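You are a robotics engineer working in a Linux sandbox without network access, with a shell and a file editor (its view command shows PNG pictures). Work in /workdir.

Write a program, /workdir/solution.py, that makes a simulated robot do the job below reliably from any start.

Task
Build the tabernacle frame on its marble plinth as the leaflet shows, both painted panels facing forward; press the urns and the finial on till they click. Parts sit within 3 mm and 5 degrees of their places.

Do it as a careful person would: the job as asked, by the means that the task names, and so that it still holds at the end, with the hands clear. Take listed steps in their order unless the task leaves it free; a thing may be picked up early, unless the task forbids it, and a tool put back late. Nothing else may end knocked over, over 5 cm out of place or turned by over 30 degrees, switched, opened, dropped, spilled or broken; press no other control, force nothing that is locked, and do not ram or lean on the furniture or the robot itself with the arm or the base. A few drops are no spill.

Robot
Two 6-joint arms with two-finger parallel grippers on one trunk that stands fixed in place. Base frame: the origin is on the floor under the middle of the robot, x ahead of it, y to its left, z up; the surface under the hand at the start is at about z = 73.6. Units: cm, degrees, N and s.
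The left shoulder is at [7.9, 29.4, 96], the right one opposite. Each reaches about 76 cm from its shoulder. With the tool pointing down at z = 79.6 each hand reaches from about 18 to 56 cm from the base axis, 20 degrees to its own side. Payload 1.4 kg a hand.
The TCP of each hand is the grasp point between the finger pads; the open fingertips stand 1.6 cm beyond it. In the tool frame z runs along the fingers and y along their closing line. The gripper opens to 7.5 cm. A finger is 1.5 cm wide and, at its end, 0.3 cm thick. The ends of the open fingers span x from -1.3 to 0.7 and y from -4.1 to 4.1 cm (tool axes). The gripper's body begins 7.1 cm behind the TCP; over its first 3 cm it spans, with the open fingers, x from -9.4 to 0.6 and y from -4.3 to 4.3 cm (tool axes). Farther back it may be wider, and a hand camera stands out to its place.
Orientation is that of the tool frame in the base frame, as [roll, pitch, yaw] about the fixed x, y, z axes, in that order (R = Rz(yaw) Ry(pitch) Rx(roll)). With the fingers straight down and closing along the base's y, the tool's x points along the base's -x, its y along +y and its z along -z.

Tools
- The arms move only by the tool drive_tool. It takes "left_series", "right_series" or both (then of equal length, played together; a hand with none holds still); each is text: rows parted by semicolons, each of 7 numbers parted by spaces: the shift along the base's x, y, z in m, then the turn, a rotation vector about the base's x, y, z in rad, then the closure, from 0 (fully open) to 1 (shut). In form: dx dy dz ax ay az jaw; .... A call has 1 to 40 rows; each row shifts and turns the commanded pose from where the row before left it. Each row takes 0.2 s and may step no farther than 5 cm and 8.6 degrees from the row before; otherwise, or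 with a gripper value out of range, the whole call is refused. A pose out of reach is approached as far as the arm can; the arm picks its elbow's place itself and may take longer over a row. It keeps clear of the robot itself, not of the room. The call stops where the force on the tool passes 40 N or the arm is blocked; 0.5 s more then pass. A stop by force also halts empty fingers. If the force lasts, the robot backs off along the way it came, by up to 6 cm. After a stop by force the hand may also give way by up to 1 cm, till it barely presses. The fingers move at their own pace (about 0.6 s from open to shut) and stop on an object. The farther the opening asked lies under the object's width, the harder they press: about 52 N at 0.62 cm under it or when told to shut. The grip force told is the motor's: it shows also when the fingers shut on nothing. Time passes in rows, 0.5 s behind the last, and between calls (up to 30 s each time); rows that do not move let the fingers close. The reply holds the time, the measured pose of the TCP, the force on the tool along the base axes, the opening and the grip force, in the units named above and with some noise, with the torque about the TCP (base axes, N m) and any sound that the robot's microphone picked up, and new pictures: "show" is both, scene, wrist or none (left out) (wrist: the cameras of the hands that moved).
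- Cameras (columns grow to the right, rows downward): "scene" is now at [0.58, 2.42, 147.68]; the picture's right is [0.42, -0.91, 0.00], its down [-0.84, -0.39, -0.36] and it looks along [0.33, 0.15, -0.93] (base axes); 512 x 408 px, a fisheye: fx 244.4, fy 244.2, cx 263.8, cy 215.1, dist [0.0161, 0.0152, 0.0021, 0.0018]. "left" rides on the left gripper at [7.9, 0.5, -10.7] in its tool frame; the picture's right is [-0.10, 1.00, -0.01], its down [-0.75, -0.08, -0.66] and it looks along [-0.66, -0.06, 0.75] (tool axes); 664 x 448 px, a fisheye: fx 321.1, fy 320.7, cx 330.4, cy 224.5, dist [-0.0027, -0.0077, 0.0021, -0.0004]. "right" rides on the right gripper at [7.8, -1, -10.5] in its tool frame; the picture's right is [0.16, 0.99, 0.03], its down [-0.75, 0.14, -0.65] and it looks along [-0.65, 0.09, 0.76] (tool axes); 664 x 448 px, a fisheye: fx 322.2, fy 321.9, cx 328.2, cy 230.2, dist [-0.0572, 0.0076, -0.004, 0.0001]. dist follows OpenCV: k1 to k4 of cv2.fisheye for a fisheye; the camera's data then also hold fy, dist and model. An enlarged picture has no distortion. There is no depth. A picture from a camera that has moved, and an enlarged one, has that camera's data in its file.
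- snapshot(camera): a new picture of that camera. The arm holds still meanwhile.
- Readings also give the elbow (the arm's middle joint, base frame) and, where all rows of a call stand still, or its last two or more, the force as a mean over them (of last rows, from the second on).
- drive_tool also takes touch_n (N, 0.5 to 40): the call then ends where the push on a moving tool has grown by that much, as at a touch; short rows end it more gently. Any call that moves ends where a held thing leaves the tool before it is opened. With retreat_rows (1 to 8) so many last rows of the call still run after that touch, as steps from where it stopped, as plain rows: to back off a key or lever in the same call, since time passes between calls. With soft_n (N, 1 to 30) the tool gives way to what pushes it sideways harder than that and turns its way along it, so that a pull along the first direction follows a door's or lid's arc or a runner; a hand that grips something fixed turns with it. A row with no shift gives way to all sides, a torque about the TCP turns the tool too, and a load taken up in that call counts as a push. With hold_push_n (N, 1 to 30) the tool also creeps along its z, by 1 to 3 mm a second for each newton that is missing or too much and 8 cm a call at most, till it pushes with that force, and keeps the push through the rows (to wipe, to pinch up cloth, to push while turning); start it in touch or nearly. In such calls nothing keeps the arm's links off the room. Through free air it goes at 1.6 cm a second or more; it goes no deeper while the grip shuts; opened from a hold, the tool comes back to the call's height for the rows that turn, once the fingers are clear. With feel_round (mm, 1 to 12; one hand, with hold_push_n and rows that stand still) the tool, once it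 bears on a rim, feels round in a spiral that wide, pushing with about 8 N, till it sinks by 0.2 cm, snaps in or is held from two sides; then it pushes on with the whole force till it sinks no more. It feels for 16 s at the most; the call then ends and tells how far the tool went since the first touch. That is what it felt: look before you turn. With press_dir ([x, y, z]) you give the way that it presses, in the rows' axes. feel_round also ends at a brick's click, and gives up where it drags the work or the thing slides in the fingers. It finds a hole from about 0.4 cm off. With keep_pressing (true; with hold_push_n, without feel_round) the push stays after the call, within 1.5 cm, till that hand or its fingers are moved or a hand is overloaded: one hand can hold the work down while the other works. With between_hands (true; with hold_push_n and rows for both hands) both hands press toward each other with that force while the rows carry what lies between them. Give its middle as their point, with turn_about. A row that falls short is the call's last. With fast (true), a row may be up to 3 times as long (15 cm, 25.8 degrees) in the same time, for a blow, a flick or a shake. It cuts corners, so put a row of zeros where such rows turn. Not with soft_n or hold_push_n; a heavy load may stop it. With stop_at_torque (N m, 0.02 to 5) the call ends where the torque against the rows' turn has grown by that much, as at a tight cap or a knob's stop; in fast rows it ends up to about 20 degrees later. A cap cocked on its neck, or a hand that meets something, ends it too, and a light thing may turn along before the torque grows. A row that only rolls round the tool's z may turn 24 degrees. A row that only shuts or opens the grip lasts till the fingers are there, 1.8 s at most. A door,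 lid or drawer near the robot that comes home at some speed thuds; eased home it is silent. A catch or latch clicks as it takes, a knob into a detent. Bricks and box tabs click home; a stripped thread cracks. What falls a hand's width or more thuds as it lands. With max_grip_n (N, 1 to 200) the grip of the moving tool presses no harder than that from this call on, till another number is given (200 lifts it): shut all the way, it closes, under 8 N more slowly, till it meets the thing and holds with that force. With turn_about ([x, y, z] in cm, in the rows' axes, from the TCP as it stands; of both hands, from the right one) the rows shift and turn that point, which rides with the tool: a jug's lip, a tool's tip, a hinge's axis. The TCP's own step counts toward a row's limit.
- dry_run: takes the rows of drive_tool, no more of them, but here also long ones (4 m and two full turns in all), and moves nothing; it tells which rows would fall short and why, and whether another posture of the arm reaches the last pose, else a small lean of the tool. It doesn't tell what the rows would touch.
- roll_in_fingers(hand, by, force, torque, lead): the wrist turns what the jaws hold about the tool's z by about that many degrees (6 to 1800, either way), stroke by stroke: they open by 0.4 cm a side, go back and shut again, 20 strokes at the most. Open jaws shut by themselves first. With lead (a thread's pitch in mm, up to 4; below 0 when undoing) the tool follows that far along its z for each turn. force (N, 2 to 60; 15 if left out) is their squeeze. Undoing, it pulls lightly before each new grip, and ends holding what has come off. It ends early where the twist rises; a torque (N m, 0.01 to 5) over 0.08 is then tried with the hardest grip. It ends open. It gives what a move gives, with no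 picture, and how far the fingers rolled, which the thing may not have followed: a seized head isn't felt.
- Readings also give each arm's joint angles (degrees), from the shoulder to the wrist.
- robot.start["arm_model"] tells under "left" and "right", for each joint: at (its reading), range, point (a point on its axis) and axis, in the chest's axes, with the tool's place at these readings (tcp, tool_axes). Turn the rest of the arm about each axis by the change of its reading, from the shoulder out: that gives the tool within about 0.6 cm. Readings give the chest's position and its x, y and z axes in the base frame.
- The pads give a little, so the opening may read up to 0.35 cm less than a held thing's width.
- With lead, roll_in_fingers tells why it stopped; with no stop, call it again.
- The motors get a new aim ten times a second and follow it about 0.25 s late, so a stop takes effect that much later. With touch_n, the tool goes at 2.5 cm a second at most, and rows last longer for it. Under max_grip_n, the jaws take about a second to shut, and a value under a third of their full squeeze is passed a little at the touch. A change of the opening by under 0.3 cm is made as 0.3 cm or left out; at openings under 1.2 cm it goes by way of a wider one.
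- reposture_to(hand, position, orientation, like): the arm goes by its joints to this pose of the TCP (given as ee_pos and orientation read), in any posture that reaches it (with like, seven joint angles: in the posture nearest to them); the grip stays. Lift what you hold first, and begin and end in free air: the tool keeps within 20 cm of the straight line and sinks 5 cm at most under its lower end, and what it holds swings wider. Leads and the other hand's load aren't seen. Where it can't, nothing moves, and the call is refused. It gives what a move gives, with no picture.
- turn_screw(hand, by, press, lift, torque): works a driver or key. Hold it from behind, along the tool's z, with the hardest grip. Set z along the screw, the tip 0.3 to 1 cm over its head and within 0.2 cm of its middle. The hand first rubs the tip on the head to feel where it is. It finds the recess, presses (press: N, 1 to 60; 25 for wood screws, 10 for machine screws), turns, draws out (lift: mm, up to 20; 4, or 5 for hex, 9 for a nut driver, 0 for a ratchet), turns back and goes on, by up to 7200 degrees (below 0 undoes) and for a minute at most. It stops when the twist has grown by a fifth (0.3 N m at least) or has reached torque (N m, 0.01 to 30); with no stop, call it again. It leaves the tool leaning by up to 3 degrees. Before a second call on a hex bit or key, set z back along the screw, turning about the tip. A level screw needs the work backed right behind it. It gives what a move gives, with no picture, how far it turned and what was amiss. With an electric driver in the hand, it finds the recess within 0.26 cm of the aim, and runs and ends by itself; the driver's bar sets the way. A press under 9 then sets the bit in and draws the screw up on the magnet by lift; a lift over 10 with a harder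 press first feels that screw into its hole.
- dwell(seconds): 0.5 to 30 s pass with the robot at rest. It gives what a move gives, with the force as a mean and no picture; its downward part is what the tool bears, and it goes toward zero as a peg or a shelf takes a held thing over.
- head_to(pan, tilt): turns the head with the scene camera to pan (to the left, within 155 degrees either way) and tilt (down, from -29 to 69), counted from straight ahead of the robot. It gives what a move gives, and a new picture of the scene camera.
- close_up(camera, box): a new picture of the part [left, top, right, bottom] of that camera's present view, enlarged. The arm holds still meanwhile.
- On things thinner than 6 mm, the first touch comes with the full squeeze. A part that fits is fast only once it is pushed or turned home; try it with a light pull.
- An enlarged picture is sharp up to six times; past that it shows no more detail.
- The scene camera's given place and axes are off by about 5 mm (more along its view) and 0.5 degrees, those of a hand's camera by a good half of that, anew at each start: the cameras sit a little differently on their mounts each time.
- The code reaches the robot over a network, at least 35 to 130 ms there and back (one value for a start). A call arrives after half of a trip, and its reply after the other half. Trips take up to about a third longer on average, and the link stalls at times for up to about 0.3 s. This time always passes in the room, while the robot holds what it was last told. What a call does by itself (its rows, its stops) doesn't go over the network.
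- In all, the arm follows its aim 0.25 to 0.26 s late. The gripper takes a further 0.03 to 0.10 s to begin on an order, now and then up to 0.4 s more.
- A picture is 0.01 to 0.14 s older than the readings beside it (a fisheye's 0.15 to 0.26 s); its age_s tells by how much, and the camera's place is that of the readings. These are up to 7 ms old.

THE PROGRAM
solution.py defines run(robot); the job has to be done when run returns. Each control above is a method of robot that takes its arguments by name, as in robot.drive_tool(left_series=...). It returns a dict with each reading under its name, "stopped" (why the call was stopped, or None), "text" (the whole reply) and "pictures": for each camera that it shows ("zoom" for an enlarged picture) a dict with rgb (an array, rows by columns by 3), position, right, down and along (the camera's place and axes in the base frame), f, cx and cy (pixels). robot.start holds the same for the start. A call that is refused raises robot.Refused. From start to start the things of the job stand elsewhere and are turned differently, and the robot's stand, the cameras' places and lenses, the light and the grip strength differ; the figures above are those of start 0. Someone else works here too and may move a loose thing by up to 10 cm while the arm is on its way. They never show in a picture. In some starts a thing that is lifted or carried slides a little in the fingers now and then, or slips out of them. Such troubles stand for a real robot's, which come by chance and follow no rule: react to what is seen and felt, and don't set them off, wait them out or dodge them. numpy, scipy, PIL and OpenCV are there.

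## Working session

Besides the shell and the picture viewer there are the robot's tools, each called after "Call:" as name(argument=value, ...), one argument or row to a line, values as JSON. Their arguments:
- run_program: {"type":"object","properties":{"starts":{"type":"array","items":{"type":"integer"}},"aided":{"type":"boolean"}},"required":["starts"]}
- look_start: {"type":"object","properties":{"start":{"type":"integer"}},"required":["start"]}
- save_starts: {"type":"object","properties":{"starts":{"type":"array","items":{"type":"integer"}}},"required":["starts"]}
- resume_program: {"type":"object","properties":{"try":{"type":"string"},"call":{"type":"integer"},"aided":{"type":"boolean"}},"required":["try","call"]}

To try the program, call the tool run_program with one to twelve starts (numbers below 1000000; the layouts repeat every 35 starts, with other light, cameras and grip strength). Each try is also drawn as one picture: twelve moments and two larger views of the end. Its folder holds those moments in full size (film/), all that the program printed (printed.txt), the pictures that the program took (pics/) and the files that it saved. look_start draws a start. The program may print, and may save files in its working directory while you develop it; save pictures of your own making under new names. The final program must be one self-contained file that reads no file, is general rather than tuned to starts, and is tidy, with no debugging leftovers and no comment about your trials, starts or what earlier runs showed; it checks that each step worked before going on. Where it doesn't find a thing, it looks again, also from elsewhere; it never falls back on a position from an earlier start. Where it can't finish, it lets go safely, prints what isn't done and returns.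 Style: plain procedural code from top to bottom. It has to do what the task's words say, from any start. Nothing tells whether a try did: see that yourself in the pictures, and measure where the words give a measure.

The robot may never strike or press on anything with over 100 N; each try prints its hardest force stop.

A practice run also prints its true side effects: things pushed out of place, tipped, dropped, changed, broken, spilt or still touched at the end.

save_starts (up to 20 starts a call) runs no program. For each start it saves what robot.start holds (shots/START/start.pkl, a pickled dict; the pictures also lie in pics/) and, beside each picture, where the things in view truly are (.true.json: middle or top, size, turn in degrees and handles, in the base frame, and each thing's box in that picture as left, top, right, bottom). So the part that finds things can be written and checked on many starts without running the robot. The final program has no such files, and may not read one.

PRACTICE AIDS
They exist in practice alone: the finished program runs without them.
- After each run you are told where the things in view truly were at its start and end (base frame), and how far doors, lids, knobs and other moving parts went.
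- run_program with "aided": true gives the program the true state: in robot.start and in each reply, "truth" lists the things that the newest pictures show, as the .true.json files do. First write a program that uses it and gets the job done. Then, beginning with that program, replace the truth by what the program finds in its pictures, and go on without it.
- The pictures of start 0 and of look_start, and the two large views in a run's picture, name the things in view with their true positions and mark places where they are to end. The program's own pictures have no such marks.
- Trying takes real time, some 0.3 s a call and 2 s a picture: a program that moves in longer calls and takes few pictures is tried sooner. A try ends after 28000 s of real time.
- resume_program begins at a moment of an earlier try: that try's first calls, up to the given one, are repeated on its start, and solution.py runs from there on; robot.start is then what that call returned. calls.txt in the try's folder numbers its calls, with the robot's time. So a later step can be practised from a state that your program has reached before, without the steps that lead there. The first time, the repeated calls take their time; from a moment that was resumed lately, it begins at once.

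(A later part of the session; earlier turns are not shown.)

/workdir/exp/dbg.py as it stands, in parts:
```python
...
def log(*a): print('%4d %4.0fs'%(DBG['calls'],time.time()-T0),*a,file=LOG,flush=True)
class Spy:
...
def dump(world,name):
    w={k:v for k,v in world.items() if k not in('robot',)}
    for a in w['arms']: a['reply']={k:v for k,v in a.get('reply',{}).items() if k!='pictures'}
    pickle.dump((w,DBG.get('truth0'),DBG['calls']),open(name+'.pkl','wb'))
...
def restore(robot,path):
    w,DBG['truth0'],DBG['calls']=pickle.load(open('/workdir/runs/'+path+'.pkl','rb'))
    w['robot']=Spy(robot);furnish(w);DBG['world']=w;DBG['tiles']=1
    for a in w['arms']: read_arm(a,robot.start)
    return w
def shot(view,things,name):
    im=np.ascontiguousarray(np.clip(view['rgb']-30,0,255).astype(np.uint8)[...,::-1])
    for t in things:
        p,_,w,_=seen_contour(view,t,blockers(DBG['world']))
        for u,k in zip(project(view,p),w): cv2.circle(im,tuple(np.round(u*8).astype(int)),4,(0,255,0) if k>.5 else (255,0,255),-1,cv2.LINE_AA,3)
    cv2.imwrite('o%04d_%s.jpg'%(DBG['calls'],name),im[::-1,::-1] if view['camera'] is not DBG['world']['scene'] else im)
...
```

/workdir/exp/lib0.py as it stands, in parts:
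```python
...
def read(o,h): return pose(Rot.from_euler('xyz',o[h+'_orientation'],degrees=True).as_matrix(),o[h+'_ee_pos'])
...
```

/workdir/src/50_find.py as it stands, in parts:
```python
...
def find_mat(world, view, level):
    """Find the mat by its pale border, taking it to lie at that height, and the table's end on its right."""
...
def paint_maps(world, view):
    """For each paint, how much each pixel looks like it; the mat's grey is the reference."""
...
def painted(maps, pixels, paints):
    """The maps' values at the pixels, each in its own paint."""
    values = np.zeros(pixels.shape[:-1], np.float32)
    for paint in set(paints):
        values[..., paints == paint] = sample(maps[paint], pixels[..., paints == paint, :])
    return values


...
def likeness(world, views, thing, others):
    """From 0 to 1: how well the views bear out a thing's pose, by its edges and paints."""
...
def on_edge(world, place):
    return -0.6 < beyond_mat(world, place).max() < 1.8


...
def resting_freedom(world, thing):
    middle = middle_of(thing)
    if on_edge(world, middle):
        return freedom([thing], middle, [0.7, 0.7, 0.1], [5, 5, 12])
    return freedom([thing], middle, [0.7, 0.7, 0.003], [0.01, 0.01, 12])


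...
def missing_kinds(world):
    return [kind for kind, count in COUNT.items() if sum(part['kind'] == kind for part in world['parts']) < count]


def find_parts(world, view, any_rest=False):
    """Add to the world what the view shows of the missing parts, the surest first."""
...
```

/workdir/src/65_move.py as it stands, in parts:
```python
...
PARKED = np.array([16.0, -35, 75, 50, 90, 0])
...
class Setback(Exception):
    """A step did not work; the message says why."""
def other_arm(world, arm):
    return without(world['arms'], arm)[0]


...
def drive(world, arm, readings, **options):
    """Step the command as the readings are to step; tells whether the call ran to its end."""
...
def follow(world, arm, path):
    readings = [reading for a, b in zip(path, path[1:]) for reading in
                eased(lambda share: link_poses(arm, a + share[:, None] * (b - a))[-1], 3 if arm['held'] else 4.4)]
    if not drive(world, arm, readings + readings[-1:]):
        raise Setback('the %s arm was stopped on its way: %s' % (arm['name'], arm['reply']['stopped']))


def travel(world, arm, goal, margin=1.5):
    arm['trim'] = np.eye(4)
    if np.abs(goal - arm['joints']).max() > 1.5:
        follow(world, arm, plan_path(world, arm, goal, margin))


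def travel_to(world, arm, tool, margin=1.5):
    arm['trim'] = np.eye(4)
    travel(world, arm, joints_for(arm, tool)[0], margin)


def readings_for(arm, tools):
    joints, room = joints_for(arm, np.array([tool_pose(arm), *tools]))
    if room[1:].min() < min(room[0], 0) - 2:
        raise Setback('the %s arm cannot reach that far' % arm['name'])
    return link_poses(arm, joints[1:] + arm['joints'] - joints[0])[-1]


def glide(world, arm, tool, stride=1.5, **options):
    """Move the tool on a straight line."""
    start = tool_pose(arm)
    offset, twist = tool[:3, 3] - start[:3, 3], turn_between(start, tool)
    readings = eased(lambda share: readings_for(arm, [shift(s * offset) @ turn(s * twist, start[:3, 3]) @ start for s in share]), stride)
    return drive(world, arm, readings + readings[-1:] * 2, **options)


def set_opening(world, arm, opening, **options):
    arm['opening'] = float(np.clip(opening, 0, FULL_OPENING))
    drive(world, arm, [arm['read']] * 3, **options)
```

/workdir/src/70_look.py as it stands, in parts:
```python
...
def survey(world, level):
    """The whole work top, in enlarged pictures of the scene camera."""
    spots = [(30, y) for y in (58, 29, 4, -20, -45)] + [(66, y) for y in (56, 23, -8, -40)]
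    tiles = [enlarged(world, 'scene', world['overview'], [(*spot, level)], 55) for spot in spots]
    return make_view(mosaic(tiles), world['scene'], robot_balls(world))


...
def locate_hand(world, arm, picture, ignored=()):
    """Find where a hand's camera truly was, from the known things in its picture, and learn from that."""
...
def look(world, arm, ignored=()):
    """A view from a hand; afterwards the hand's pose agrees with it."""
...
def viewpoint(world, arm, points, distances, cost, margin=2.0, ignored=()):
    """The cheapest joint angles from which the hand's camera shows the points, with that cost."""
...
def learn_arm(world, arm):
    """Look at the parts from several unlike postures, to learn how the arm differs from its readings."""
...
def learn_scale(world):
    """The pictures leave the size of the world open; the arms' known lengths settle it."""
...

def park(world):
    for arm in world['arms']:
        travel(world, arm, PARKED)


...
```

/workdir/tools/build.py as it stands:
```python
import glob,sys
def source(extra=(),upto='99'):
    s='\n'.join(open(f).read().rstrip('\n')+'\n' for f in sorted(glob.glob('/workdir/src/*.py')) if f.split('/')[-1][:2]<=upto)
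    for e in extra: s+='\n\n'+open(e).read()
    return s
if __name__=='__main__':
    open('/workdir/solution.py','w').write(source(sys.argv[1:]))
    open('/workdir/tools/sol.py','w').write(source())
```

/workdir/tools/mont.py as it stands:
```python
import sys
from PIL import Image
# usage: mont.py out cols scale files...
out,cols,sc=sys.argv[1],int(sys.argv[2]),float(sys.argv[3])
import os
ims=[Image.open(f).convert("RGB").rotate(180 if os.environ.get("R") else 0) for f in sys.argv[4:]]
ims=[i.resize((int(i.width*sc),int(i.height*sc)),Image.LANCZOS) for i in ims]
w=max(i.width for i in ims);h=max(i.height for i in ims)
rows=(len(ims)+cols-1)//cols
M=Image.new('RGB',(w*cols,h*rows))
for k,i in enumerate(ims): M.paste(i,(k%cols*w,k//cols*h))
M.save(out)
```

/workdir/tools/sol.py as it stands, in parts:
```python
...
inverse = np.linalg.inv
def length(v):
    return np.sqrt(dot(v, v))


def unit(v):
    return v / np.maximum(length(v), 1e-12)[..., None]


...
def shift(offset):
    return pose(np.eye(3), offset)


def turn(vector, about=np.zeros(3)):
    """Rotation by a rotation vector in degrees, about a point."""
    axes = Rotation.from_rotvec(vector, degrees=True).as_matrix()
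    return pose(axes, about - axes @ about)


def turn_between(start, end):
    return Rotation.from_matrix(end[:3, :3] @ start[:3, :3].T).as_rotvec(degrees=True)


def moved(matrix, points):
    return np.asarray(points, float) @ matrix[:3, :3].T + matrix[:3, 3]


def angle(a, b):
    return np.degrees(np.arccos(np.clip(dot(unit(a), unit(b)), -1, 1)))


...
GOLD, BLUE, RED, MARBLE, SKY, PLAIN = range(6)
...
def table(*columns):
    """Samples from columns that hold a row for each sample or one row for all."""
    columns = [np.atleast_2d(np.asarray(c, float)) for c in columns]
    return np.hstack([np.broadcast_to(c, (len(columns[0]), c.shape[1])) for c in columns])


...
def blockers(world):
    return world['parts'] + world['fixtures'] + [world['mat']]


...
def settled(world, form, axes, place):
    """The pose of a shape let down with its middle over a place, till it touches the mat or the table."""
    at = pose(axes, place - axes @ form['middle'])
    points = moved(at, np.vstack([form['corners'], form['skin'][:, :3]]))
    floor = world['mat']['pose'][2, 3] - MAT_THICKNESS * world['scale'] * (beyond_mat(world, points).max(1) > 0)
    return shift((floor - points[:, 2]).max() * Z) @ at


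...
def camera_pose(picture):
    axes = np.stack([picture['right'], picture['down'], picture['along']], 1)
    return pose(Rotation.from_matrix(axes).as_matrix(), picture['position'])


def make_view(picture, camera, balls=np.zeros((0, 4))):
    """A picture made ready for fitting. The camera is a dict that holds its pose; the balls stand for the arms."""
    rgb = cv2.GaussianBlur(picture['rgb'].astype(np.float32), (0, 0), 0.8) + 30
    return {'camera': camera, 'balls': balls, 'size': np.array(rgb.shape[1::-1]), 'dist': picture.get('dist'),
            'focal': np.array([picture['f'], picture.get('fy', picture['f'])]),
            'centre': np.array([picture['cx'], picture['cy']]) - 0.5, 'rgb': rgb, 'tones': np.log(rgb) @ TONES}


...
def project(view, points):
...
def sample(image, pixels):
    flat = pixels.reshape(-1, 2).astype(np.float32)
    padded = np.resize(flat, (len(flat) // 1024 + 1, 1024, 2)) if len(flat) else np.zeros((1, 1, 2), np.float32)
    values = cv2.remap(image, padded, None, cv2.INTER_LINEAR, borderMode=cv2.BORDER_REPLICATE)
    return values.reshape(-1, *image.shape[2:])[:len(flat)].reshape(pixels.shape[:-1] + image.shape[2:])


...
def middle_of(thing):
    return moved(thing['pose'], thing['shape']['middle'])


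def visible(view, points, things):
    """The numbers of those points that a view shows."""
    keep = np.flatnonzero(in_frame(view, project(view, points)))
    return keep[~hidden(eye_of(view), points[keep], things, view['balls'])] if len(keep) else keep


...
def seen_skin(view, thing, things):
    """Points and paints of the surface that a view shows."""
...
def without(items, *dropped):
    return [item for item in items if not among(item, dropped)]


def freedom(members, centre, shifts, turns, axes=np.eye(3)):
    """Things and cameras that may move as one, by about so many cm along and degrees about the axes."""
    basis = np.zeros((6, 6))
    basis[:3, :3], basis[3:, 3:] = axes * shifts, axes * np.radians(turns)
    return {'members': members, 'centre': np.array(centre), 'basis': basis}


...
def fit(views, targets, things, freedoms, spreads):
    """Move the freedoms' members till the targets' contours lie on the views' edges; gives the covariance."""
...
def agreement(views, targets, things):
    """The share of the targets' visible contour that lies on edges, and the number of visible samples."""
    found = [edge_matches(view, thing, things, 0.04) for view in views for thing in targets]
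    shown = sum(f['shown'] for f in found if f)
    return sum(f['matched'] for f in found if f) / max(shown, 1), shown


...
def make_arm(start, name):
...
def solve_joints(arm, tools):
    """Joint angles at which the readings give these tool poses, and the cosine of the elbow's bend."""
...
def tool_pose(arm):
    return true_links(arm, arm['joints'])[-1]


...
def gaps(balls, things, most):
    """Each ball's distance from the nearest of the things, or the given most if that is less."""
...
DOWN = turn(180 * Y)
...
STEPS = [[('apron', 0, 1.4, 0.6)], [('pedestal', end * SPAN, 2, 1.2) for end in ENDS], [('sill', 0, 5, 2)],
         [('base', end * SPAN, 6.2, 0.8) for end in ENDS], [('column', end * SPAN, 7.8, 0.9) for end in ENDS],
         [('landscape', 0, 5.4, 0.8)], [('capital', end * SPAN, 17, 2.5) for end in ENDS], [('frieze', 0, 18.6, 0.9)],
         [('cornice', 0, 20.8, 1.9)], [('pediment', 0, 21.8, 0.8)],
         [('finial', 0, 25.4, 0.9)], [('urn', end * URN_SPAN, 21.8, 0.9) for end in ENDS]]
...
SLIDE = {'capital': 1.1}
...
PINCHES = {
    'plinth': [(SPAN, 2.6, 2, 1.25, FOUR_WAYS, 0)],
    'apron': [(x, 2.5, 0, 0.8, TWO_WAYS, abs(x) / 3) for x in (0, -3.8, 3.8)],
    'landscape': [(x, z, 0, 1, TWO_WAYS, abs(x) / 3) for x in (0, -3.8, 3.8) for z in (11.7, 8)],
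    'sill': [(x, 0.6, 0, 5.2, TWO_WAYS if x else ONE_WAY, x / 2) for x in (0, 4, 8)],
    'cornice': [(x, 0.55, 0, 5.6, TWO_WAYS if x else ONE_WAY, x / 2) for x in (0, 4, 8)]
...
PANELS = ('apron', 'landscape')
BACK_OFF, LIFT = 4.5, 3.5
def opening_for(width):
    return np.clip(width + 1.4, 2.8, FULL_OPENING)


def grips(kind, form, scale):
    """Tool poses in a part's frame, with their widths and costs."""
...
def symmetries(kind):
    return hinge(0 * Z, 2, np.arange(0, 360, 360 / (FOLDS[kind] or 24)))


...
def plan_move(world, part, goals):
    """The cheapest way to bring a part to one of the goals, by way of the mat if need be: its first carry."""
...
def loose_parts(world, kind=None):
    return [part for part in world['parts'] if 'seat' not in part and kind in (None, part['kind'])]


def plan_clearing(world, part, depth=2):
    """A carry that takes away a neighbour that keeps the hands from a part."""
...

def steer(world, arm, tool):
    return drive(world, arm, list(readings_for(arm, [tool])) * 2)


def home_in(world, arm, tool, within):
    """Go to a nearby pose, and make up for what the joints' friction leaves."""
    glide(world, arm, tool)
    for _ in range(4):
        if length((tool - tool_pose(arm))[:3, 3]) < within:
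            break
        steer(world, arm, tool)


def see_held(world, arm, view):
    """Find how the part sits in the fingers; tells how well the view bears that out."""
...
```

```bash
cd /workdir && python - <<'E'
p='/workdir/src/50_find.py';s=open(p).read()
s=s.replace("""    middle = middle_of(thing)
    if on_edge(world, middle):
""","""    middle = middle_of(thing)
    if moved(thing['pose'], thing['shape']['corners'])[:, 2].min() > world['mat']['pose'][2, 3] + 0.8:
        return freedom([thing], middle, 0.2, 3)
    if on_edge(world, middle):
""")
open(p,'w').write(s)
p='/workdir/src/70_look.py';s=open(p).read()
a=s.index("def park(world)")
s=s[:a].rstrip('\n')+'\n'
open(p,'w').write(s)
p='/workdir/src/65_move.py';s=open(p).read()
s=s.replace('''def readings_for(''','''def park(world, arm):
    if np.abs(PARKED - arm['joints']).max() > 6:
        travel(world, arm, PARKED, 2.5)


def readings_for(''')
s=s.replace('''def set_opening(''','''def steer(world, arm, tool):
    drive(world, arm, list(readings_for(arm, [tool])) * 2)


def home_in(world, arm, tool, within):
    """Go to a nearby pose, and make up for what the joints' friction leaves."""
    glide(world, arm, tool)
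    for _ in range(4):
        if length((tool - tool_pose(arm))[:3, 3]) < within:
            break
        steer(world, arm, tool)


def set_opening(''')
open(p,'w').write(s)
E
cat > src/82_stock.py <<'E'

# ---------------------------------------------------------------- keeping track of the parts

CLOSE_FIT = (0.3, 0.2, 0.15, 0.1, 0.06, 0.04)


def frame_parts(world):
    return [part for part in world['parts'] if 'seat' in part]


def the_plinth(world):
    """The plinth, with its front taken to be the long side that is nearer to the robot."""
    for plinth in loose_parts(world, 'plinth'):
        plinth['seat'] = ('plinth', 0, 0, 0)
        if plinth['pose'][:3, 1] @ world['rearward'] < 0:
            plinth['pose'] = plinth['pose'] @ turn(180 * Z)
        world['rearward'] = plinth['pose'][:3, 1]
    return next(part for part in world['parts'] if part['kind'] == 'plinth')


def seat_pose(world, seat):
    return the_plinth(world)['pose'] @ shift(world['scale'] * (seat[1] * X + seat[2] * Z))


def see_frame(world, view):
    frame = frame_parts(world)
    free = freedom(frame, middle_of(the_plinth(world)), [0.1, 0.1, 0.001], [0.01, 0.01, 0.5])
    fit([view], frame, blockers(world), [free], CLOSE_FIT[2:])


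def still_there(world, view, part):
    """Refit a loose part; tells whether the view bears it out."""
    fit([view], [part], blockers(world), [resting_freedom(world, part)], CLOSE_FIT)
    return likeness(world, [view], part, without(blockers(world), part)) > 0.4


def take_stock(world):
    """With the arms out of the way, forget the parts that are not where they were, and find them anew."""
    for arm in world['arms']:
        park(world, arm)
    view = survey(world, world['mat']['pose'][2, 3])
    for part in sorted(loose_parts(world), key=lambda part: -part['shape']['radius']):
        if agreement([view], [part], blockers(world))[1] > 20 and not still_there(world, view, part):
            world['parts'] = without(world['parts'], part)
    find_parts(world, view)
    find_parts(world, view, any_rest=True)
    search(world, view)


def search(world, view):
    """Look with the hands for missing parts, first where the scene camera cannot see."""
    spots = moved(world['mat']['pose'], world['scale'] * np.mgrid[-52:53:2, -26:17:2, 1:2].reshape(3, -1).T)
    spots = spots[gaps(table(spots, 0), world['parts'] + world['fixtures'], 2) > 1]
    wanted = np.ones(len(spots))
    wanted[visible(view, spots, blockers(world))] = 0.02
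    for _ in range(6):
        if not missing_kinds(world):
            break
        together = cdist(spots, spots) < 7
        group = np.flatnonzero(together[(together @ wanted).argmax()])
        group = group[wanted[group] > wanted[group].max() / 2]

        def slant(joints, eyes):
            return angle(eyes - spots[group].mean(0), Z) / 20 + world['chance'].uniform(0, 1, len(eyes))

        options = [(*viewpoint(world, arm, spots[group], (24, 32), slant, 3), arm) for arm in world['arms']]
        _, joints, arm = min(options, key=lambda option: option[0])
        wanted[group] *= 0.5
        if joints is not None:
            park(world, other_arm(world, arm))
            travel(world, arm, joints, 3)
            view = look(world, arm)
            find_parts(world, view)
            find_parts(world, view, any_rest=True)
            wanted[visible(view, spots, blockers(world))] *= 0.3


def painted_side(world, view, panel):
    """Above 0 where a view bears out which side of a panel is painted, below 0 where it shows the reverse."""
    maps, votes = paint_maps(world, view), 0
    for sense in (1, -1):
        trial = dict(panel, pose=panel['pose'] @ turn(90 * (1 - sense) * Z))
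        points, paints = seen_skin(view, trial, blockers(world))
        pixels, paints = project(view, points[paints != GOLD]), paints[paints != GOLD]
        votes += sense * (painted(maps, pixels, paints) - sample(maps[GOLD], pixels)).sum()
    return votes


def check_face(world, panel):
    """Look at a panel's face to be sure which side is painted."""
    spot = moved(panel['pose'], 0.85 * panel['shape']['size'][2] * Z)
    points = spot + np.outer((-3, 0, 3), panel['pose'][:3, 0])

    def slant(joints, eyes):
        return world['chance'].uniform(0, 1, len(eyes)) + 8 * (1 - np.abs(unit(eyes - spot) @ panel['pose'][:3, 1]))

    options = [(*viewpoint(world, arm, points, (22, 30), slant, 3, [panel]), arm) for arm in world['arms']]
    _, joints, arm = min(options, key=lambda option: option[0])
    if joints is not None:
        park(world, other_arm(world, arm))
        travel(world, arm, joints, 3)
        view = look(world, arm)
        votes = painted_side(world, view, panel)
        panel['pose'] = panel['pose'] @ turn(180 * (votes < 0) * Z)
        panel['faced'] = abs(votes) > 15 and still_there(world, view, panel)
    if not panel.get('faced'):
        raise Setback('the painted side of the %s is not clear' % panel['kind'])


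def get_bearings(robot):
    """Raise the arms, find the mat and the parts, and learn the arms' errors."""
    arms = [make_arm(robot.start, name) for name in ('left', 'right')]
    world = {'robot': robot, 'arms': arms, 'parts': [], 'rearward': X, 'chance': np.random.default_rng(0)}
    for arm in arms:
        follow(world, arm, [arm['joints'], PARKED])
    picture = robot.head_to(pan=5, tilt=62)['pictures']['scene']
    world['scene'] = {'pose': camera_pose(picture), 'grey': np.zeros(2, np.float32)}
    world['overview'] = make_view(picture, world['scene'])
    view = survey(world, 74.5)
    if not find_mat(world, view, 74.5):
        raise Setback('the mat is not in sight')
    find_parts(world, view)
    for arm in arms:
        locate_hand(world, arm, robot.start['pictures'][arm['name']])
        learn_arm(world, arm)
        park(world, arm)
    learn_scale(world)
    world['grips'] = {kind: grips(kind, world['shapes'][kind], world['scale']) for kind in PINCHES}
    search(world, view)
    return world
E
cat > src/85_skill.py <<'E'

# ---------------------------------------------------------------- picking and placing

def see_held(world, arm, view):
    """Find how the part sits in the fingers."""
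    part, tool = arm['held'], tool_pose(arm)
    free = freedom([part], tool[:3, 3], [0.1, 0.1, 0.1], [1, 4, 1], tool[:3, :3])
    fit([view], [part], blockers(world), [free], CLOSE_FIT)
    part['in_hand'] = inverse(tool) @ part['pose']
    return agreement([view], [part], blockers(world))[0]


def pick_up(world, move):
    part, arm = move['part'], move['arm']
    approach = inverse(part['pose']) @ move['tool']
    arm['opening'] = opening_for(move['width'])
    travel_to(world, arm, move['tool'] @ shift(-BACK_OFF * Z))
    if not still_there(world, look(world, arm), part):
        raise Setback('the %s is not where it was' % part['kind'])
    home_in(world, arm, part['pose'] @ approach, 0.12)
    set_opening(world, arm, 0)
    if abs(arm['width'] - move['width']) > 0.5:
        raise Setback('the fingers missed the %s' % part['kind'])
    tool = tool_pose(arm)
    in_hand = inverse(tool) @ part['pose']
    askew = in_hand @ move['grip']
    part['in_hand'] = shift(-askew[1, 3] * Y) @ turn(np.degrees(np.cross(askew[:3, 1], Y))) @ in_hand
    arm['held'] = part
    glide(world, arm, shift(LIFT * Z) @ tool)
    see_held(world, arm, look(world, arm))


def lag(arm):
    """How far the command lies under the tool; the push grows with it."""
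    return arm['read'][2, 3] - arm['command'][2, 3]


def lower_onto(world, arm, goal, depth):
    """Let the held part down to its goal, which it enters so far above; on the rim it feels around."""
    part, stuck = arm['held'], 0
    for _ in range(45):
        miss = (part['pose'] - goal)[:3, 3]
        over_rim = miss[2] - depth
        log('   ', stuck, miss, turn_between(goal, part['pose']), arm['force'], (arm['command']-arm['read'])[:3,3])
        if miss[2] < 0.3 and lag(arm) > 0.55 or miss[2] < (0.15 if part['kind'] in SLIDE else -0.3):
            return True
        stuck += lag(arm) > 0.7
        search = 0.06 * np.sqrt(stuck) * turn(50 * stuck * Z)[:3, 0]
        sideways = (search - miss) * [1, 1, 0]
        if over_rim < -0.4:
            sideways, sink = 0 * Z, min(miss[2] + 0.3, 0.6)
        else:
            sink = 0.35 if length(sideways) < 0.08 or over_rim < 0.1 else np.clip(over_rim - 0.3, 0.06, 0.35)
        step = 0.6 * sideways - min(sink, 1.0 - lag(arm)) * Z
        steer(world, arm, shift(step) @ turn(0.5 * turn_between(part['pose'], goal), part['pose'][:3, 3]) @ tool_pose(arm))
    return False


def let_go(world, arm):
    arm['held'] = None
    set_opening(world, arm, opening_for(arm['width']))
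    glide(world, arm, tool_pose(arm) @ shift(-BACK_OFF * Z))


def set_down(world, arm, place):
    """Put the held part on the mat."""
    part = arm['held']
    travel_to(world, arm, shift(LIFT * Z) @ place @ inverse(part['in_hand']))
    see_held(world, arm, look(world, arm))
    glide(world, arm, shift(0.3 * Z) @ place @ inverse(part['in_hand']))
    for _ in range(6):
        if lag(arm) < 0.55:
            steer(world, arm, shift(-0.3 * Z) @ tool_pose(arm))
    let_go(world, arm)
    part['pose'] = settled(world, part['shape'], place[:3, :3], middle_of(part))
    if not still_there(world, look(world, arm, [part]), part):
        raise Setback('the %s did not stay where it was put' % part['kind'])


def seat_part(world, arm, place, seat):
    part, plinth = arm['held'], the_plinth(world)
    on_plinth, slide = inverse(plinth['pose']) @ place, SLIDE.get(part['kind'], 0)
    depth = seat[3] * world['scale'] - slide
    clear_of_apron = 0.7 * np.sign(seat[1]) * plinth['pose'][:3, 0] * (part['kind'] == 'pedestal')

    def see_both():
        view = look(world, arm)
        see_frame(world, view)
        see_held(world, arm, view)

    for go, height in ((travel_to, LIFT), (glide, depth + 0.9)):
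        go(world, arm, shift(height * Z + clear_of_apron) @ plinth['pose'] @ on_plinth @ inverse(part['in_hand']))
        see_both()
    if not lower_onto(world, arm, plinth['pose'] @ on_plinth, depth):
        raise Setback('the %s does not go onto its seat' % part['kind'])
    let_go(world, arm)
    home = part['pose'] = shift(-slide * Z) @ plinth['pose'] @ on_plinth
    view = look(world, arm, [part])
    there = still_there(world, view, part)
    log('   seen', there, (part['pose'] - home)[:3, 3], turn_between(home, part['pose']))
    shot(view, world['parts'], 'after')
    part['pose'], part['seat'] = home, seat
E
cat > src/90_run.py <<'E'

# ---------------------------------------------------------------- the job

def open_seats(world):
    taken = [part['seat'] for part in frame_parts(world)]
    return [seat for step in STEPS for seat in step if seat not in taken]


def advance(world, seat):
    """Make one carry toward filling a seat."""
    kind = seat[0]
    parts = loose_parts(world, kind)
    if not parts or 'plinth' in missing_kinds(world):
        raise Setback('the %s is not in sight' % ('plinth' if parts else kind))
    if kind in PANELS and not parts[0].get('faced'):
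        check_face(world, parts[0])
    goal = shift(SLIDE.get(kind, 0) * Z) @ seat_pose(world, seat)
    moves = list(filter(None, (plan_move(world, part, [goal]) for part in parts)))
    moves = moves or list(filter(None, (plan_clearing(world, part) for part in parts)))
    if not moves:
        raise Setback('no hand can bring the %s to its seat' % kind)
    move = min(moves, key=lambda move: move['cost'])
    park(world, other_arm(world, move['arm']))
    pick_up(world, move)
    if move['final']:
        seat_part(world, move['arm'], move['place'], seat)
    else:
        set_down(world, move['arm'], move['place'])
E
cat >> exp/dbg.py <<'E'
_pick_up=pick_up
def pick_up(w,mv):
    log('==',mv['part']['kind'],'%.0f'%mv['cost'],mv['arm']['name'],mv['final'],'w%.1f tilt %.0f %.0f'%(mv['width'],angle(mv['tool'][:3,2],-Z),angle((mv['place']@mv['grip'])[:3,2],-Z)));return _pick_up(w,mv)
_advance=advance
def advance(w,seat):
    dump(w,'w%04d'%DBG['calls']);log('dump',seat[0]);return _advance(w,seat)
E
sed -i "s/    w={k:v for k,v in world.items() if k not in('robot',)}/    w={k:v for k,v in world.items() if k not in('robot',)};w['overview']={k:v for k,v in w['overview'].items() if k not in('rgb','tones')}/" exp/dbg.py
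cat > exp/e3.py <<'E'
RESUME=None
def run(robot):
    w=restore(robot,RESUME) if RESUME else get_bearings(Spy(robot));log(missing_kinds(w))
    while open_seats(w)[0][0]!='finial': advance(w,open_seats(w)[0])
    dump(w,'w%04d'%DBG['calls'])
E
python tools/build.py exp/dbg.py exp/e3.py
```

```text
(no output)
```

Call:
run_program(
  starts=[29],
  aided=true,
)

```text
start 29: the program crashed; ended at 235 s after 119 calls; force stops 0; side effects: tb die1 is still touched; picture: runs/015_start29/film.png
truly, at the start (base frame, cm): marble plinth middle [37.8, 16.1, 75.7], turned -162.0 degrees; blue pedestal middle [25.6, -29.0, 76.6], turned -89.0 degrees; column base middle [33.0, -16.6, 75.4], turned 32.0 degrees; red column middle [47.5, -11.6, 79.7], turned 105.0 degrees; column capital middle [45.5, -30.0, 75.0], turned 133.0 degrees; blue pedestal middle [39.7, -19.5, 76.6], turned -45.0 degrees; column base middle [28.5, 1.6, 75.4], turned -39.0 degrees; red column middle [44.5, -18.3, 79.7], turned -5.0 degrees; column capital middle [47.8, -34.3, 75.0], turned 159.0 degrees; blue apron panel middle [54.2, 13.2, 75.9], turned 89.0 degrees; gilt sill middle [28.5, 43.7, 74.8], turned -103.0 degrees; landscape panel middle [53.5, -16.8, 80.4], turned -22.0 degrees; blue frieze middle [39.8, 41.5, 76.1], turned 102.0 degrees; gilt cornice middle [47.1, 38.2, 75.1], turned 95.0 degrees; gilt pediment middle [53.6, 41.6, 76.3], turned 81.0 degrees; gilt urn middle [42.5, -9.2, 75.3], turned 17.0 degrees
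truly, at the end (base frame, cm): marble plinth middle [37.8, 16.1, 75.7], turned -162.0 degrees; blue pedestal middle [44.5, 18.2, 79.6], turned -15.0 degrees; column base middle [33.0, -16.6, 75.4], turned 32.0 degrees; red column middle [47.5, -11.6, 79.7], turned 105.0 degrees; column capital middle [45.5, -30.0, 75.0], turned 133.0 degrees; blue pedestal middle [39.7, -19.5, 76.6], turned -45.0 degrees; column base middle [28.5, 1.6, 75.4], turned -39.0 degrees; red column middle [44.5, -18.3, 79.7], turned -5.0 degrees; column capital middle [47.8, -34.3, 75.0], turned 159.0 degrees; blue apron panel middle [37.6, 16.5, 77.3], turned -162.0 degrees; gilt sill middle [28.5, 43.7, 74.8], turned -103.0 degrees; landscape panel middle [53.5, -16.8, 80.4], turned -22.0 degrees; blue frieze middle [39.8, 41.5, 76.1], turned 102.0 degrees; gilt cornice middle [47.1, 38.2, 75.1], turned 95.0 degrees; gilt pediment middle [53.6, 41.6, 76.3], turned 81.0 degrees; gilt urn middle [42.5, -9.2, 75.3], turned 17.0 degrees
Traceback (most recent call last):
  File "solution.py", line 1822, in run
    while open_seats(w)[0][0]!='finial': advance(w,open_seats(w)[0])
                                         ~~~~~~~^^^^^^^^^^^^^^^^^^^^
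  File "solution.py", line 1816, in advance
    dump(w,'w%04d'%DBG['calls']);log('dump',seat[0]);return _advance(w,seat)
                                                            ~~~~~~~~^^^^^^^^
  File "solution.py", line 1756, in advance
    seat_part(world, move['arm'], move['place'], seat)
    ~~~~~~~~~^^^^^^^^^^^^^^^^^^^^^^^^^^^^^^^^^^^^^^^^^
  File "solution.py", line 1722, in seat_part
    raise Setback('the %s does not go onto its seat' % part['kind'])
<run_path>.Setback: the pedestal does not go onto its seat
```

```bash
cd /workdir && tail -n +15 runs/015_start29/log.txt | cut -c1-130 | head -56;  python tools/mont.py v/a.png 3 0.8 runs/015_start29/o*.jpg
```

```text
  38   82s   look right [ -8.   5. 167. -34.  40. -99.] m0.74 d0.16 a0.45
  39   85s []
  39   85s dump apron
  41   89s   look right [ 60.  39. 120. -30. 131.  89.] m0.93 d0.04 a0.25
  42   92s == apron 8 left True w0.8 tilt 10 10
  44   95s   look left [ 19.  62.  45.  70.  80. -70.] m0.86 d0.13 a0.45
  48  100s   look left [ 20.  66.  43.  69.  79. -67.] m0.92 d0.06 a0.48
  48  100s   held apron m0.94 [-0.03 -0.02 -0.02] [-0.05  1.13  0.19] w 0.64
  50  106s   look left [ 22.  25. 110.  38.  97.  44.] m0.91 d0.04 a0.33
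  50  106s   held apron m0.97 [-0.05  0.02 -0.01] [ 0.05 -0.19  0.01] w 0.64
  52  109s   look left [ 22.  27. 113.  32.  96.  44.] m0.91 d0.04 a0.19
  52  109s   held apron m0.98 [-0.02  0.   -0.01] [ 0.15 -0.55 -0.13] w 0.64
  52  109s     0 [ 0.2  -0.12  1.83] [-0.2  -1.28  0.5 ] [ 0.25 -0.3   1.93] [-1.77  0.29 -0.34]
  53  110s     0 [ 0.09 -0.03  1.47] [ 0.01 -0.94  0.19] [ 0.  -0.2  1.1] [-1.76  0.27 -0.33]
  54  111s     0 [0.   0.04 1.05] [ 0.04 -0.5   0.03] [-0.6  1.   0.9] [-1.73  0.23 -0.26]
  55  112s     0 [-0.11  0.09  0.71] [ 0.21 -0.12 -0.01] [-1.3  0.7  0. ] [-1.63  0.17 -0.27]
  56  112s     0 [-0.13  0.05  0.69] [0.26 0.01 0.01] [-1.9  0.2  0.5] [-1.54  0.16 -0.3 ]
  57  113s     0 [-0.06  0.07  0.57] [0.26 0.01 0.01] [-2.3  0.3  0.2] [-1.53  0.12 -0.24]
  58  114s     0 [0.03 0.05 0.27] [ 0.08 -0.06  0.07] [-1.6  0.6  0.9] [-1.58  0.09 -0.29]
  59  115s     0 [ 0.03 -0.    0.09] [ 0.13  0.07 -0.01] [-1.9  1.2  2.3] [-1.61  0.12 -0.46]
  60  116s     0 [0.04 0.03 0.08] [0.13 0.07 0.09] [0.2 0.8 4.3] [-1.62  0.09 -0.84]
  63  119s   look left [ 23.  24. 112.  37.  96.  44.] m0.89 d0.08 a0.06
  63  119s    seen True [-0.02 -0.04 -0.  ] [-0.97  0.08 -0.19]
  63  119s dump pedestal
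  63  119s == pedestal 10 left True w3.6 tilt 41 40
  65  123s   look left [ 67.  55.  69.  17.  75. -11.] m0.92 d0.07 a0.18
  70  128s   look left [ 69.  63.  56.  21.  76. -11.] m0.79 d0.07 a0.14
  70  128s   held pedestal m0.43 [-0.03 -0.13 -0.03] [-0.59 -0.3   0.74] w 3.49
  72  136s   look left [ 17.  19. 129.  -7.  90.   6.] m0.93 d0.19 a0.31
  72  136s   held pedestal m0.38 [-0.01 -0.   -0.01] [-0.17  0.43  0.35] w 3.49
  74  139s   look left [ 16.  21. 131. -13.  90.   6.] m0.94 d0.10 a0.11
  74  139s   held pedestal m0.45 [-0.   -0.   -0.01] [ 0.06 -0.09  0.29] w 3.49
  74  139s     0 [0.82 0.38 2.49] [ 0.14 -0.74  0.32] [-0.48 -0.09  1.76] [-1.53  0.15 -0.25]
  75  140s     0 [0.42 0.28 2.15] [-0.   -0.65  0.22] [-5.   1.3  1.5] [-1.61  0.02 -0.25]
  76  141s     0 [0.28 0.01 1.92] [-0.12 -0.44  0.19] [1.2 0.9 1.9] [-1.72  0.11 -0.37]
  77  142s     0 [ 0.24 -0.1   1.69] [-0.21 -0.53  0.13] [0.9 1.1 0.6] [-1.84  0.21 -0.49]
  78  143s     0 [ 0.22 -0.07  1.56] [-0.07 -0.64 -0.04] [0.4 0.3 1.9] [-1.95  0.24 -0.62]
  79  144s     0 [ 0.2  -0.08  1.45] [-0.07 -0.65 -0.04] [ 0.7 -1.   1. ] [-2.05  0.3  -0.64]
  80  145s     0 [ 0.2  -0.05  1.44] [-0.06 -0.55  0.06] [ 0.4  0.8 -0.4] [-2.17  0.31 -0.69]
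  81  147s     0 [ 0.19 -0.05  1.39] [ 0.04 -0.36  0.02] [-5.2  2.2  1.9] [-2.28  0.35 -0.7 ]
  82  148s     0 [0.18 0.02 1.44] [-0.05 -0.45  0.06] [0.5 0.  0.2] [-2.36  0.31 -0.81]
  83  149s     1 [0.18 0.07 1.41] [-0.06 -0.55  0.06] [-0.2  0.2  1.1] [-2.44  0.27 -0.84]
  84  150s     2 [0.21 0.07 1.38] [-0.06 -0.55  0.16] [1.  0.2 1. ] [-2.58  0.28 -0.87]
  85  151s     3 [ 0.16 -0.04  1.4 ] [-0.06 -0.55  0.06] [1.5 0.2 0. ] [-2.7   0.38 -0.95]
  86  152s     4 [0.17 0.   1.41] [-0.12 -0.44 -0.01] [ 0.9 -0.1  0.9] [-2.86  0.33 -1.01]
  87  153s     5 [ 0.14 -0.07  1.41] [-0.12 -0.44 -0.11] [ 2.4 -0.7  0.7] [-2.95  0.32 -1.  ]
  88  154s     6 [ 0.11 -0.04  1.4 ] [-0.02 -0.25  0.26] [ 2.7 -0.1  1.6] [-2.96  0.26 -0.99]
  89  155s     7 [ 0.1  -0.07  1.41] [-0.02 -0.25  0.26] [ 1.4  0.6 -0.5] [-2.92  0.3  -1.01]
  90  156s     8 [0.12 0.03 1.4 ] [ 0.01 -0.05 -0.04] [ 0.  -1.2  0.5] [-2.92  0.31 -0.99]
  91  157s     9 [0.13 0.05 1.4 ] [-0.07 -0.04 -0.1 ] [0.7 0.4 0.6] [-3.01  0.37 -1.  ]
  92  158s     10 [0.12 0.07 1.39] [-0.16 -0.13 -0.07] [ 1.7 -1.   0.5] [-3.16  0.39 -0.99]
  93  159s     11 [ 0.08 -0.03  1.4 ] [-0.08 -0.14 -0.2 ] [ 2.4  0.  -0.6] [-3.3   0.42 -1.01]
  94  161s     12 [ 0.05 -0.    1.43] [-0.03 -0.35 -0.04] [ 4.5  0.5 -1.5] [-3.38  0.31 -1.03]
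  95  162s     13 [ 0.03 -0.02  1.46] [ 0.12 -0.37 -0.01] [ 4.1  0.4 -1.1] [-3.34  0.2  -1.03]
  96  163s     14 [ 0.01 -0.05  1.53] [ 0.22 -0.19  0.15] [ 2.6  0.3 -0.9] [-3.2   0.21 -1.07]
  97  164s     15 [0.   0.   1.55] [0.34 0.1  0.22] [ 1.1  0.1 -0.3] [-3.09  0.27 -1.02]
```

View /workdir/v/a.png

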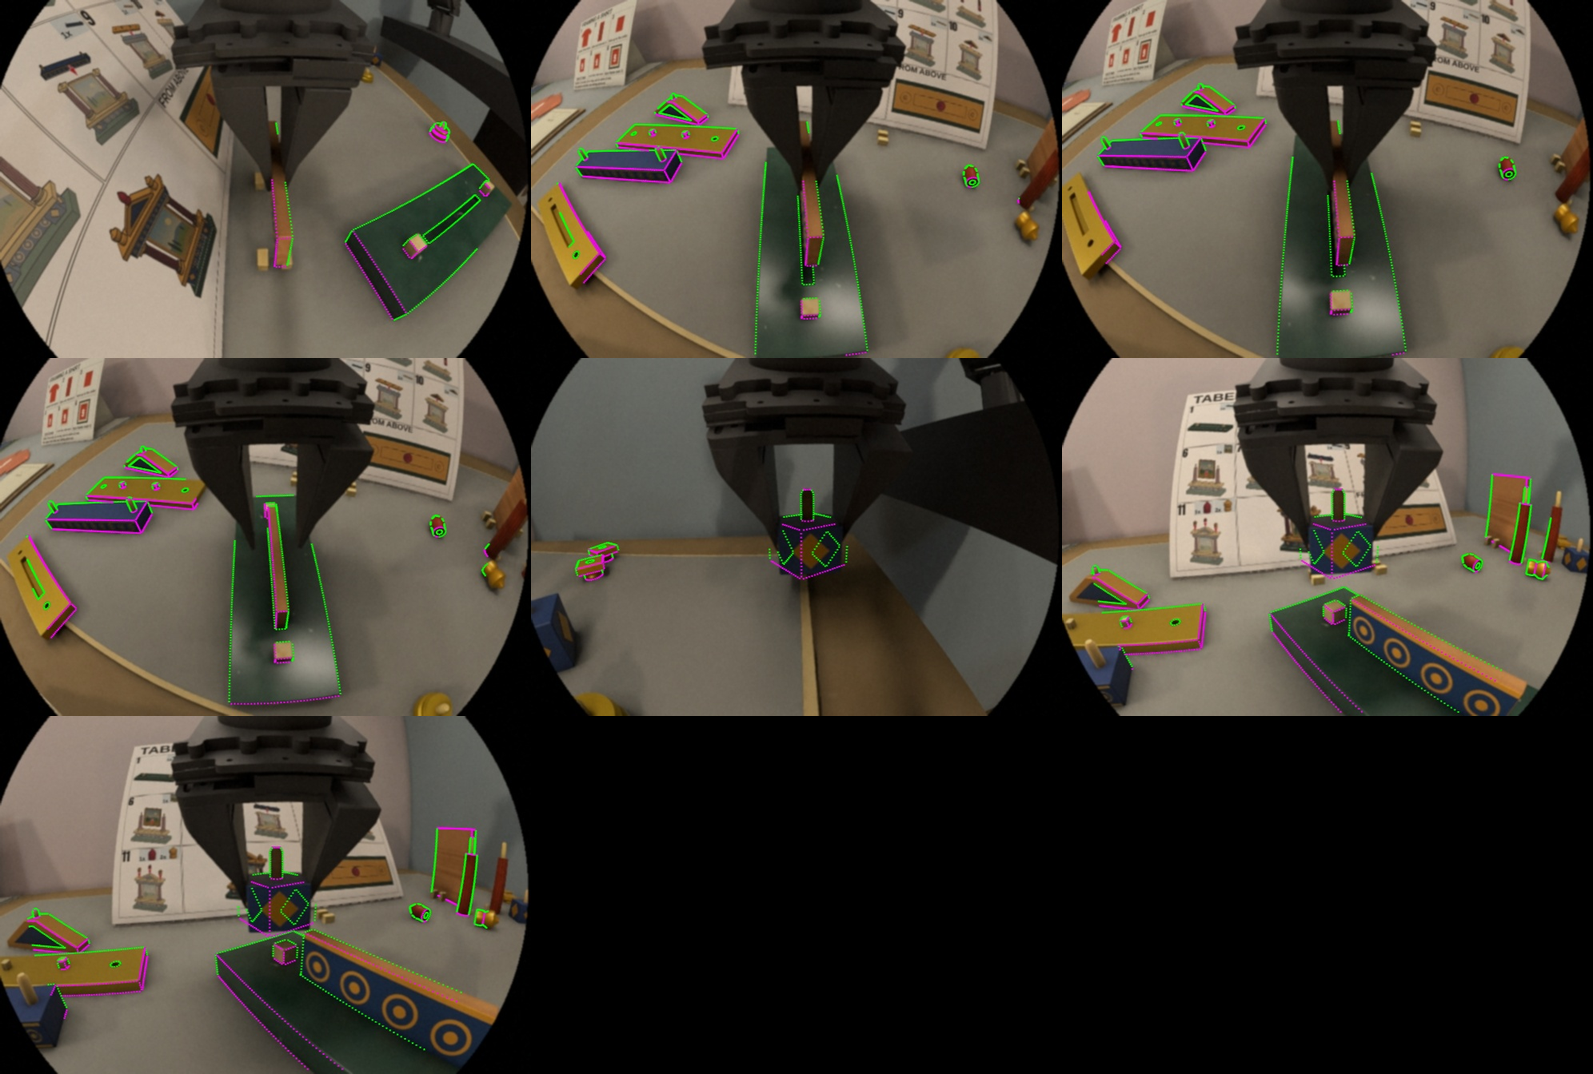

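```bash
cd /workdir && grep '!' runs/015_start29/log.txt | head -5; python - <<'E'
p='/workdir/src/85_skill.py';s=open(p).read()
s=s.replace("""    in_hand = inverse(tool) @ part['pose']
    askew""","""    in_hand = max(inverse(tool) @ part['pose'] @ symmetries(part['kind']), key=lambda at: np.trace(at @ move['grip']))
    askew""")
s=s.replace("""    part, stuck = arm['held'], 0
""","""    part, stuck, arm['command'] = arm['held'], 0, shift(-0.28 * Z) @ arm['read']
""")
s=s.replace("""    for _ in range(6):
        if lag(arm) < 0.55:""","""    arm['command'] = shift(-0.28 * Z) @ arm['read']
    for _ in range(6):
        if lag(arm) < 0.55:""")
open(p,'w').write(s)
E
cat > exp/e4.py <<'E'
def run(robot):
    w=restore(robot,'015_start29/w0063');rec=[];a=w['arms'][0]
    for spot,tilt,sw in(([36,31],30,20),):
        a['opening']=0
        tool=shift([*spot,w['mat']['pose'][2,3]+3.5])@turn(-tilt*Y)@turn(sw*X)@DOWN
        travel_to(w,a,tool);a['command']=a['read']
        def step(d,tw=np.zeros(3)):
            r=shift(d)@turn(tw,a['read'][:3,3])@a['read']
            drive(w,a,[r]*4)
            rec.append((solve_joints(a,a['command'])[0],a['joints'],a['force'],np.array(a['reply']['left_ft_torque']),np.array(a['reply']['left_wrist_force'])));log((a['command']-a['read'])[:3,3],a['read'][:3,3],rec[-1][0]-rec[-1][1],a['force'],rec[-1][3])
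        for k in range(7): step(-.7*Z)
        for v in (X,Y):
            for s in(1,-2,1): step(.6*s*v)
        for v in (X,Y,Z):
            for s in(1,-2,1): step(0*Z,2.5*s*v)
        for k in range(5): step(.7*Z)
        drive(w,a,[a['read']]*30,hold_push_n=15,press_dir=[0,0,-1]);log(a['read'][:3,3],a['force'],a['joints']-rec[-1][1])
        step(0*Z);step(2*Z)
    pickle.dump((rec,{k:v for k,v in a.items() if k!='reply'}),open('rec.pkl','wb'))
E
python tools/build.py exp/dbg.py exp/e4.py
```

```text
  21   45s    ! None ["left hand out of reach, approached as far as the arm can: row 35 (row 35: the arm would meet the robot's body; short by 0.4 cm and 1.0 degrees)"]
```

Call:
resume_program(
  try="015_start29",
  call=63,
)

```text
start 29: the program ran to its end; ended at 217 s after 31 calls; force stops 0; side effects: tb board is still touched; picture: runs/016_start29/film.png
truly, at the start (base frame, cm): marble plinth middle [37.8, 16.1, 75.7], turned -162.0 degrees; blue pedestal middle [25.6, -29.0, 76.6], turned -89.0 degrees; column base middle [33.0, -16.6, 75.4], turned 32.0 degrees; red column middle [47.5, -11.6, 79.7], turned 105.0 degrees; column capital middle [45.5, -30.0, 75.0], turned 133.0 degrees; blue pedestal middle [39.7, -19.5, 76.6], turned -45.0 degrees; column base middle [28.5, 1.6, 75.4], turned -39.0 degrees; red column middle [44.5, -18.3, 79.7], turned -5.0 degrees; column capital middle [47.8, -34.3, 75.0], turned 159.0 degrees; blue apron panel middle [54.2, 13.2, 75.9], turned 89.0 degrees; gilt sill middle [28.5, 43.7, 74.8], turned -103.0 degrees; landscape panel middle [53.5, -16.8, 80.4], turned -22.0 degrees; blue frieze middle [39.8, 41.5, 76.1], turned 102.0 degrees; gilt cornice middle [47.1, 38.2, 75.1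], turned 95.0 degrees; gilt pediment middle [53.6, 41.6, 76.3], turned 81.0 degrees; gilt urn middle [42.5, -9.2, 75.3], turned 17.0 degrees
truly, at the end (base frame, cm): marble plinth middle [37.8, 16.1, 75.7], turned -162.0 degrees; blue pedestal middle [25.6, -29.0, 76.6], turned -89.0 degrees; column base middle [33.0, -16.6, 75.4], turned 32.0 degrees; red column middle [47.5, -11.6, 79.7], turned 105.0 degrees; column capital middle [45.5, -30.0, 75.0], turned 133.0 degrees; blue pedestal middle [39.7, -19.5, 76.6], turned -45.0 degrees; column base middle [28.5, 1.6, 75.4], turned -39.0 degrees; red column middle [44.5, -18.3, 79.7], turned -5.0 degrees; column capital middle [47.8, -34.3, 75.0], turned 159.0 degrees; blue apron panel middle [37.8, 16.0, 77.2], turned -162.0 degrees; gilt sill middle [28.5, 43.7, 74.8], turned -103.0 degrees; landscape panel middle [53.5, -16.8, 80.4], turned -22.0 degrees; blue frieze middle [39.8, 41.5, 76.1], turned 102.0 degrees; gilt cornice middle [47.1, 38.2, 75.1], turned 95.0 degrees; gilt pediment middle [53.6, 41.6, 76.3], turned 81.0 degrees; gilt urn middle [42.6, -9.5, 75.3], turned -56.0 degrees
```

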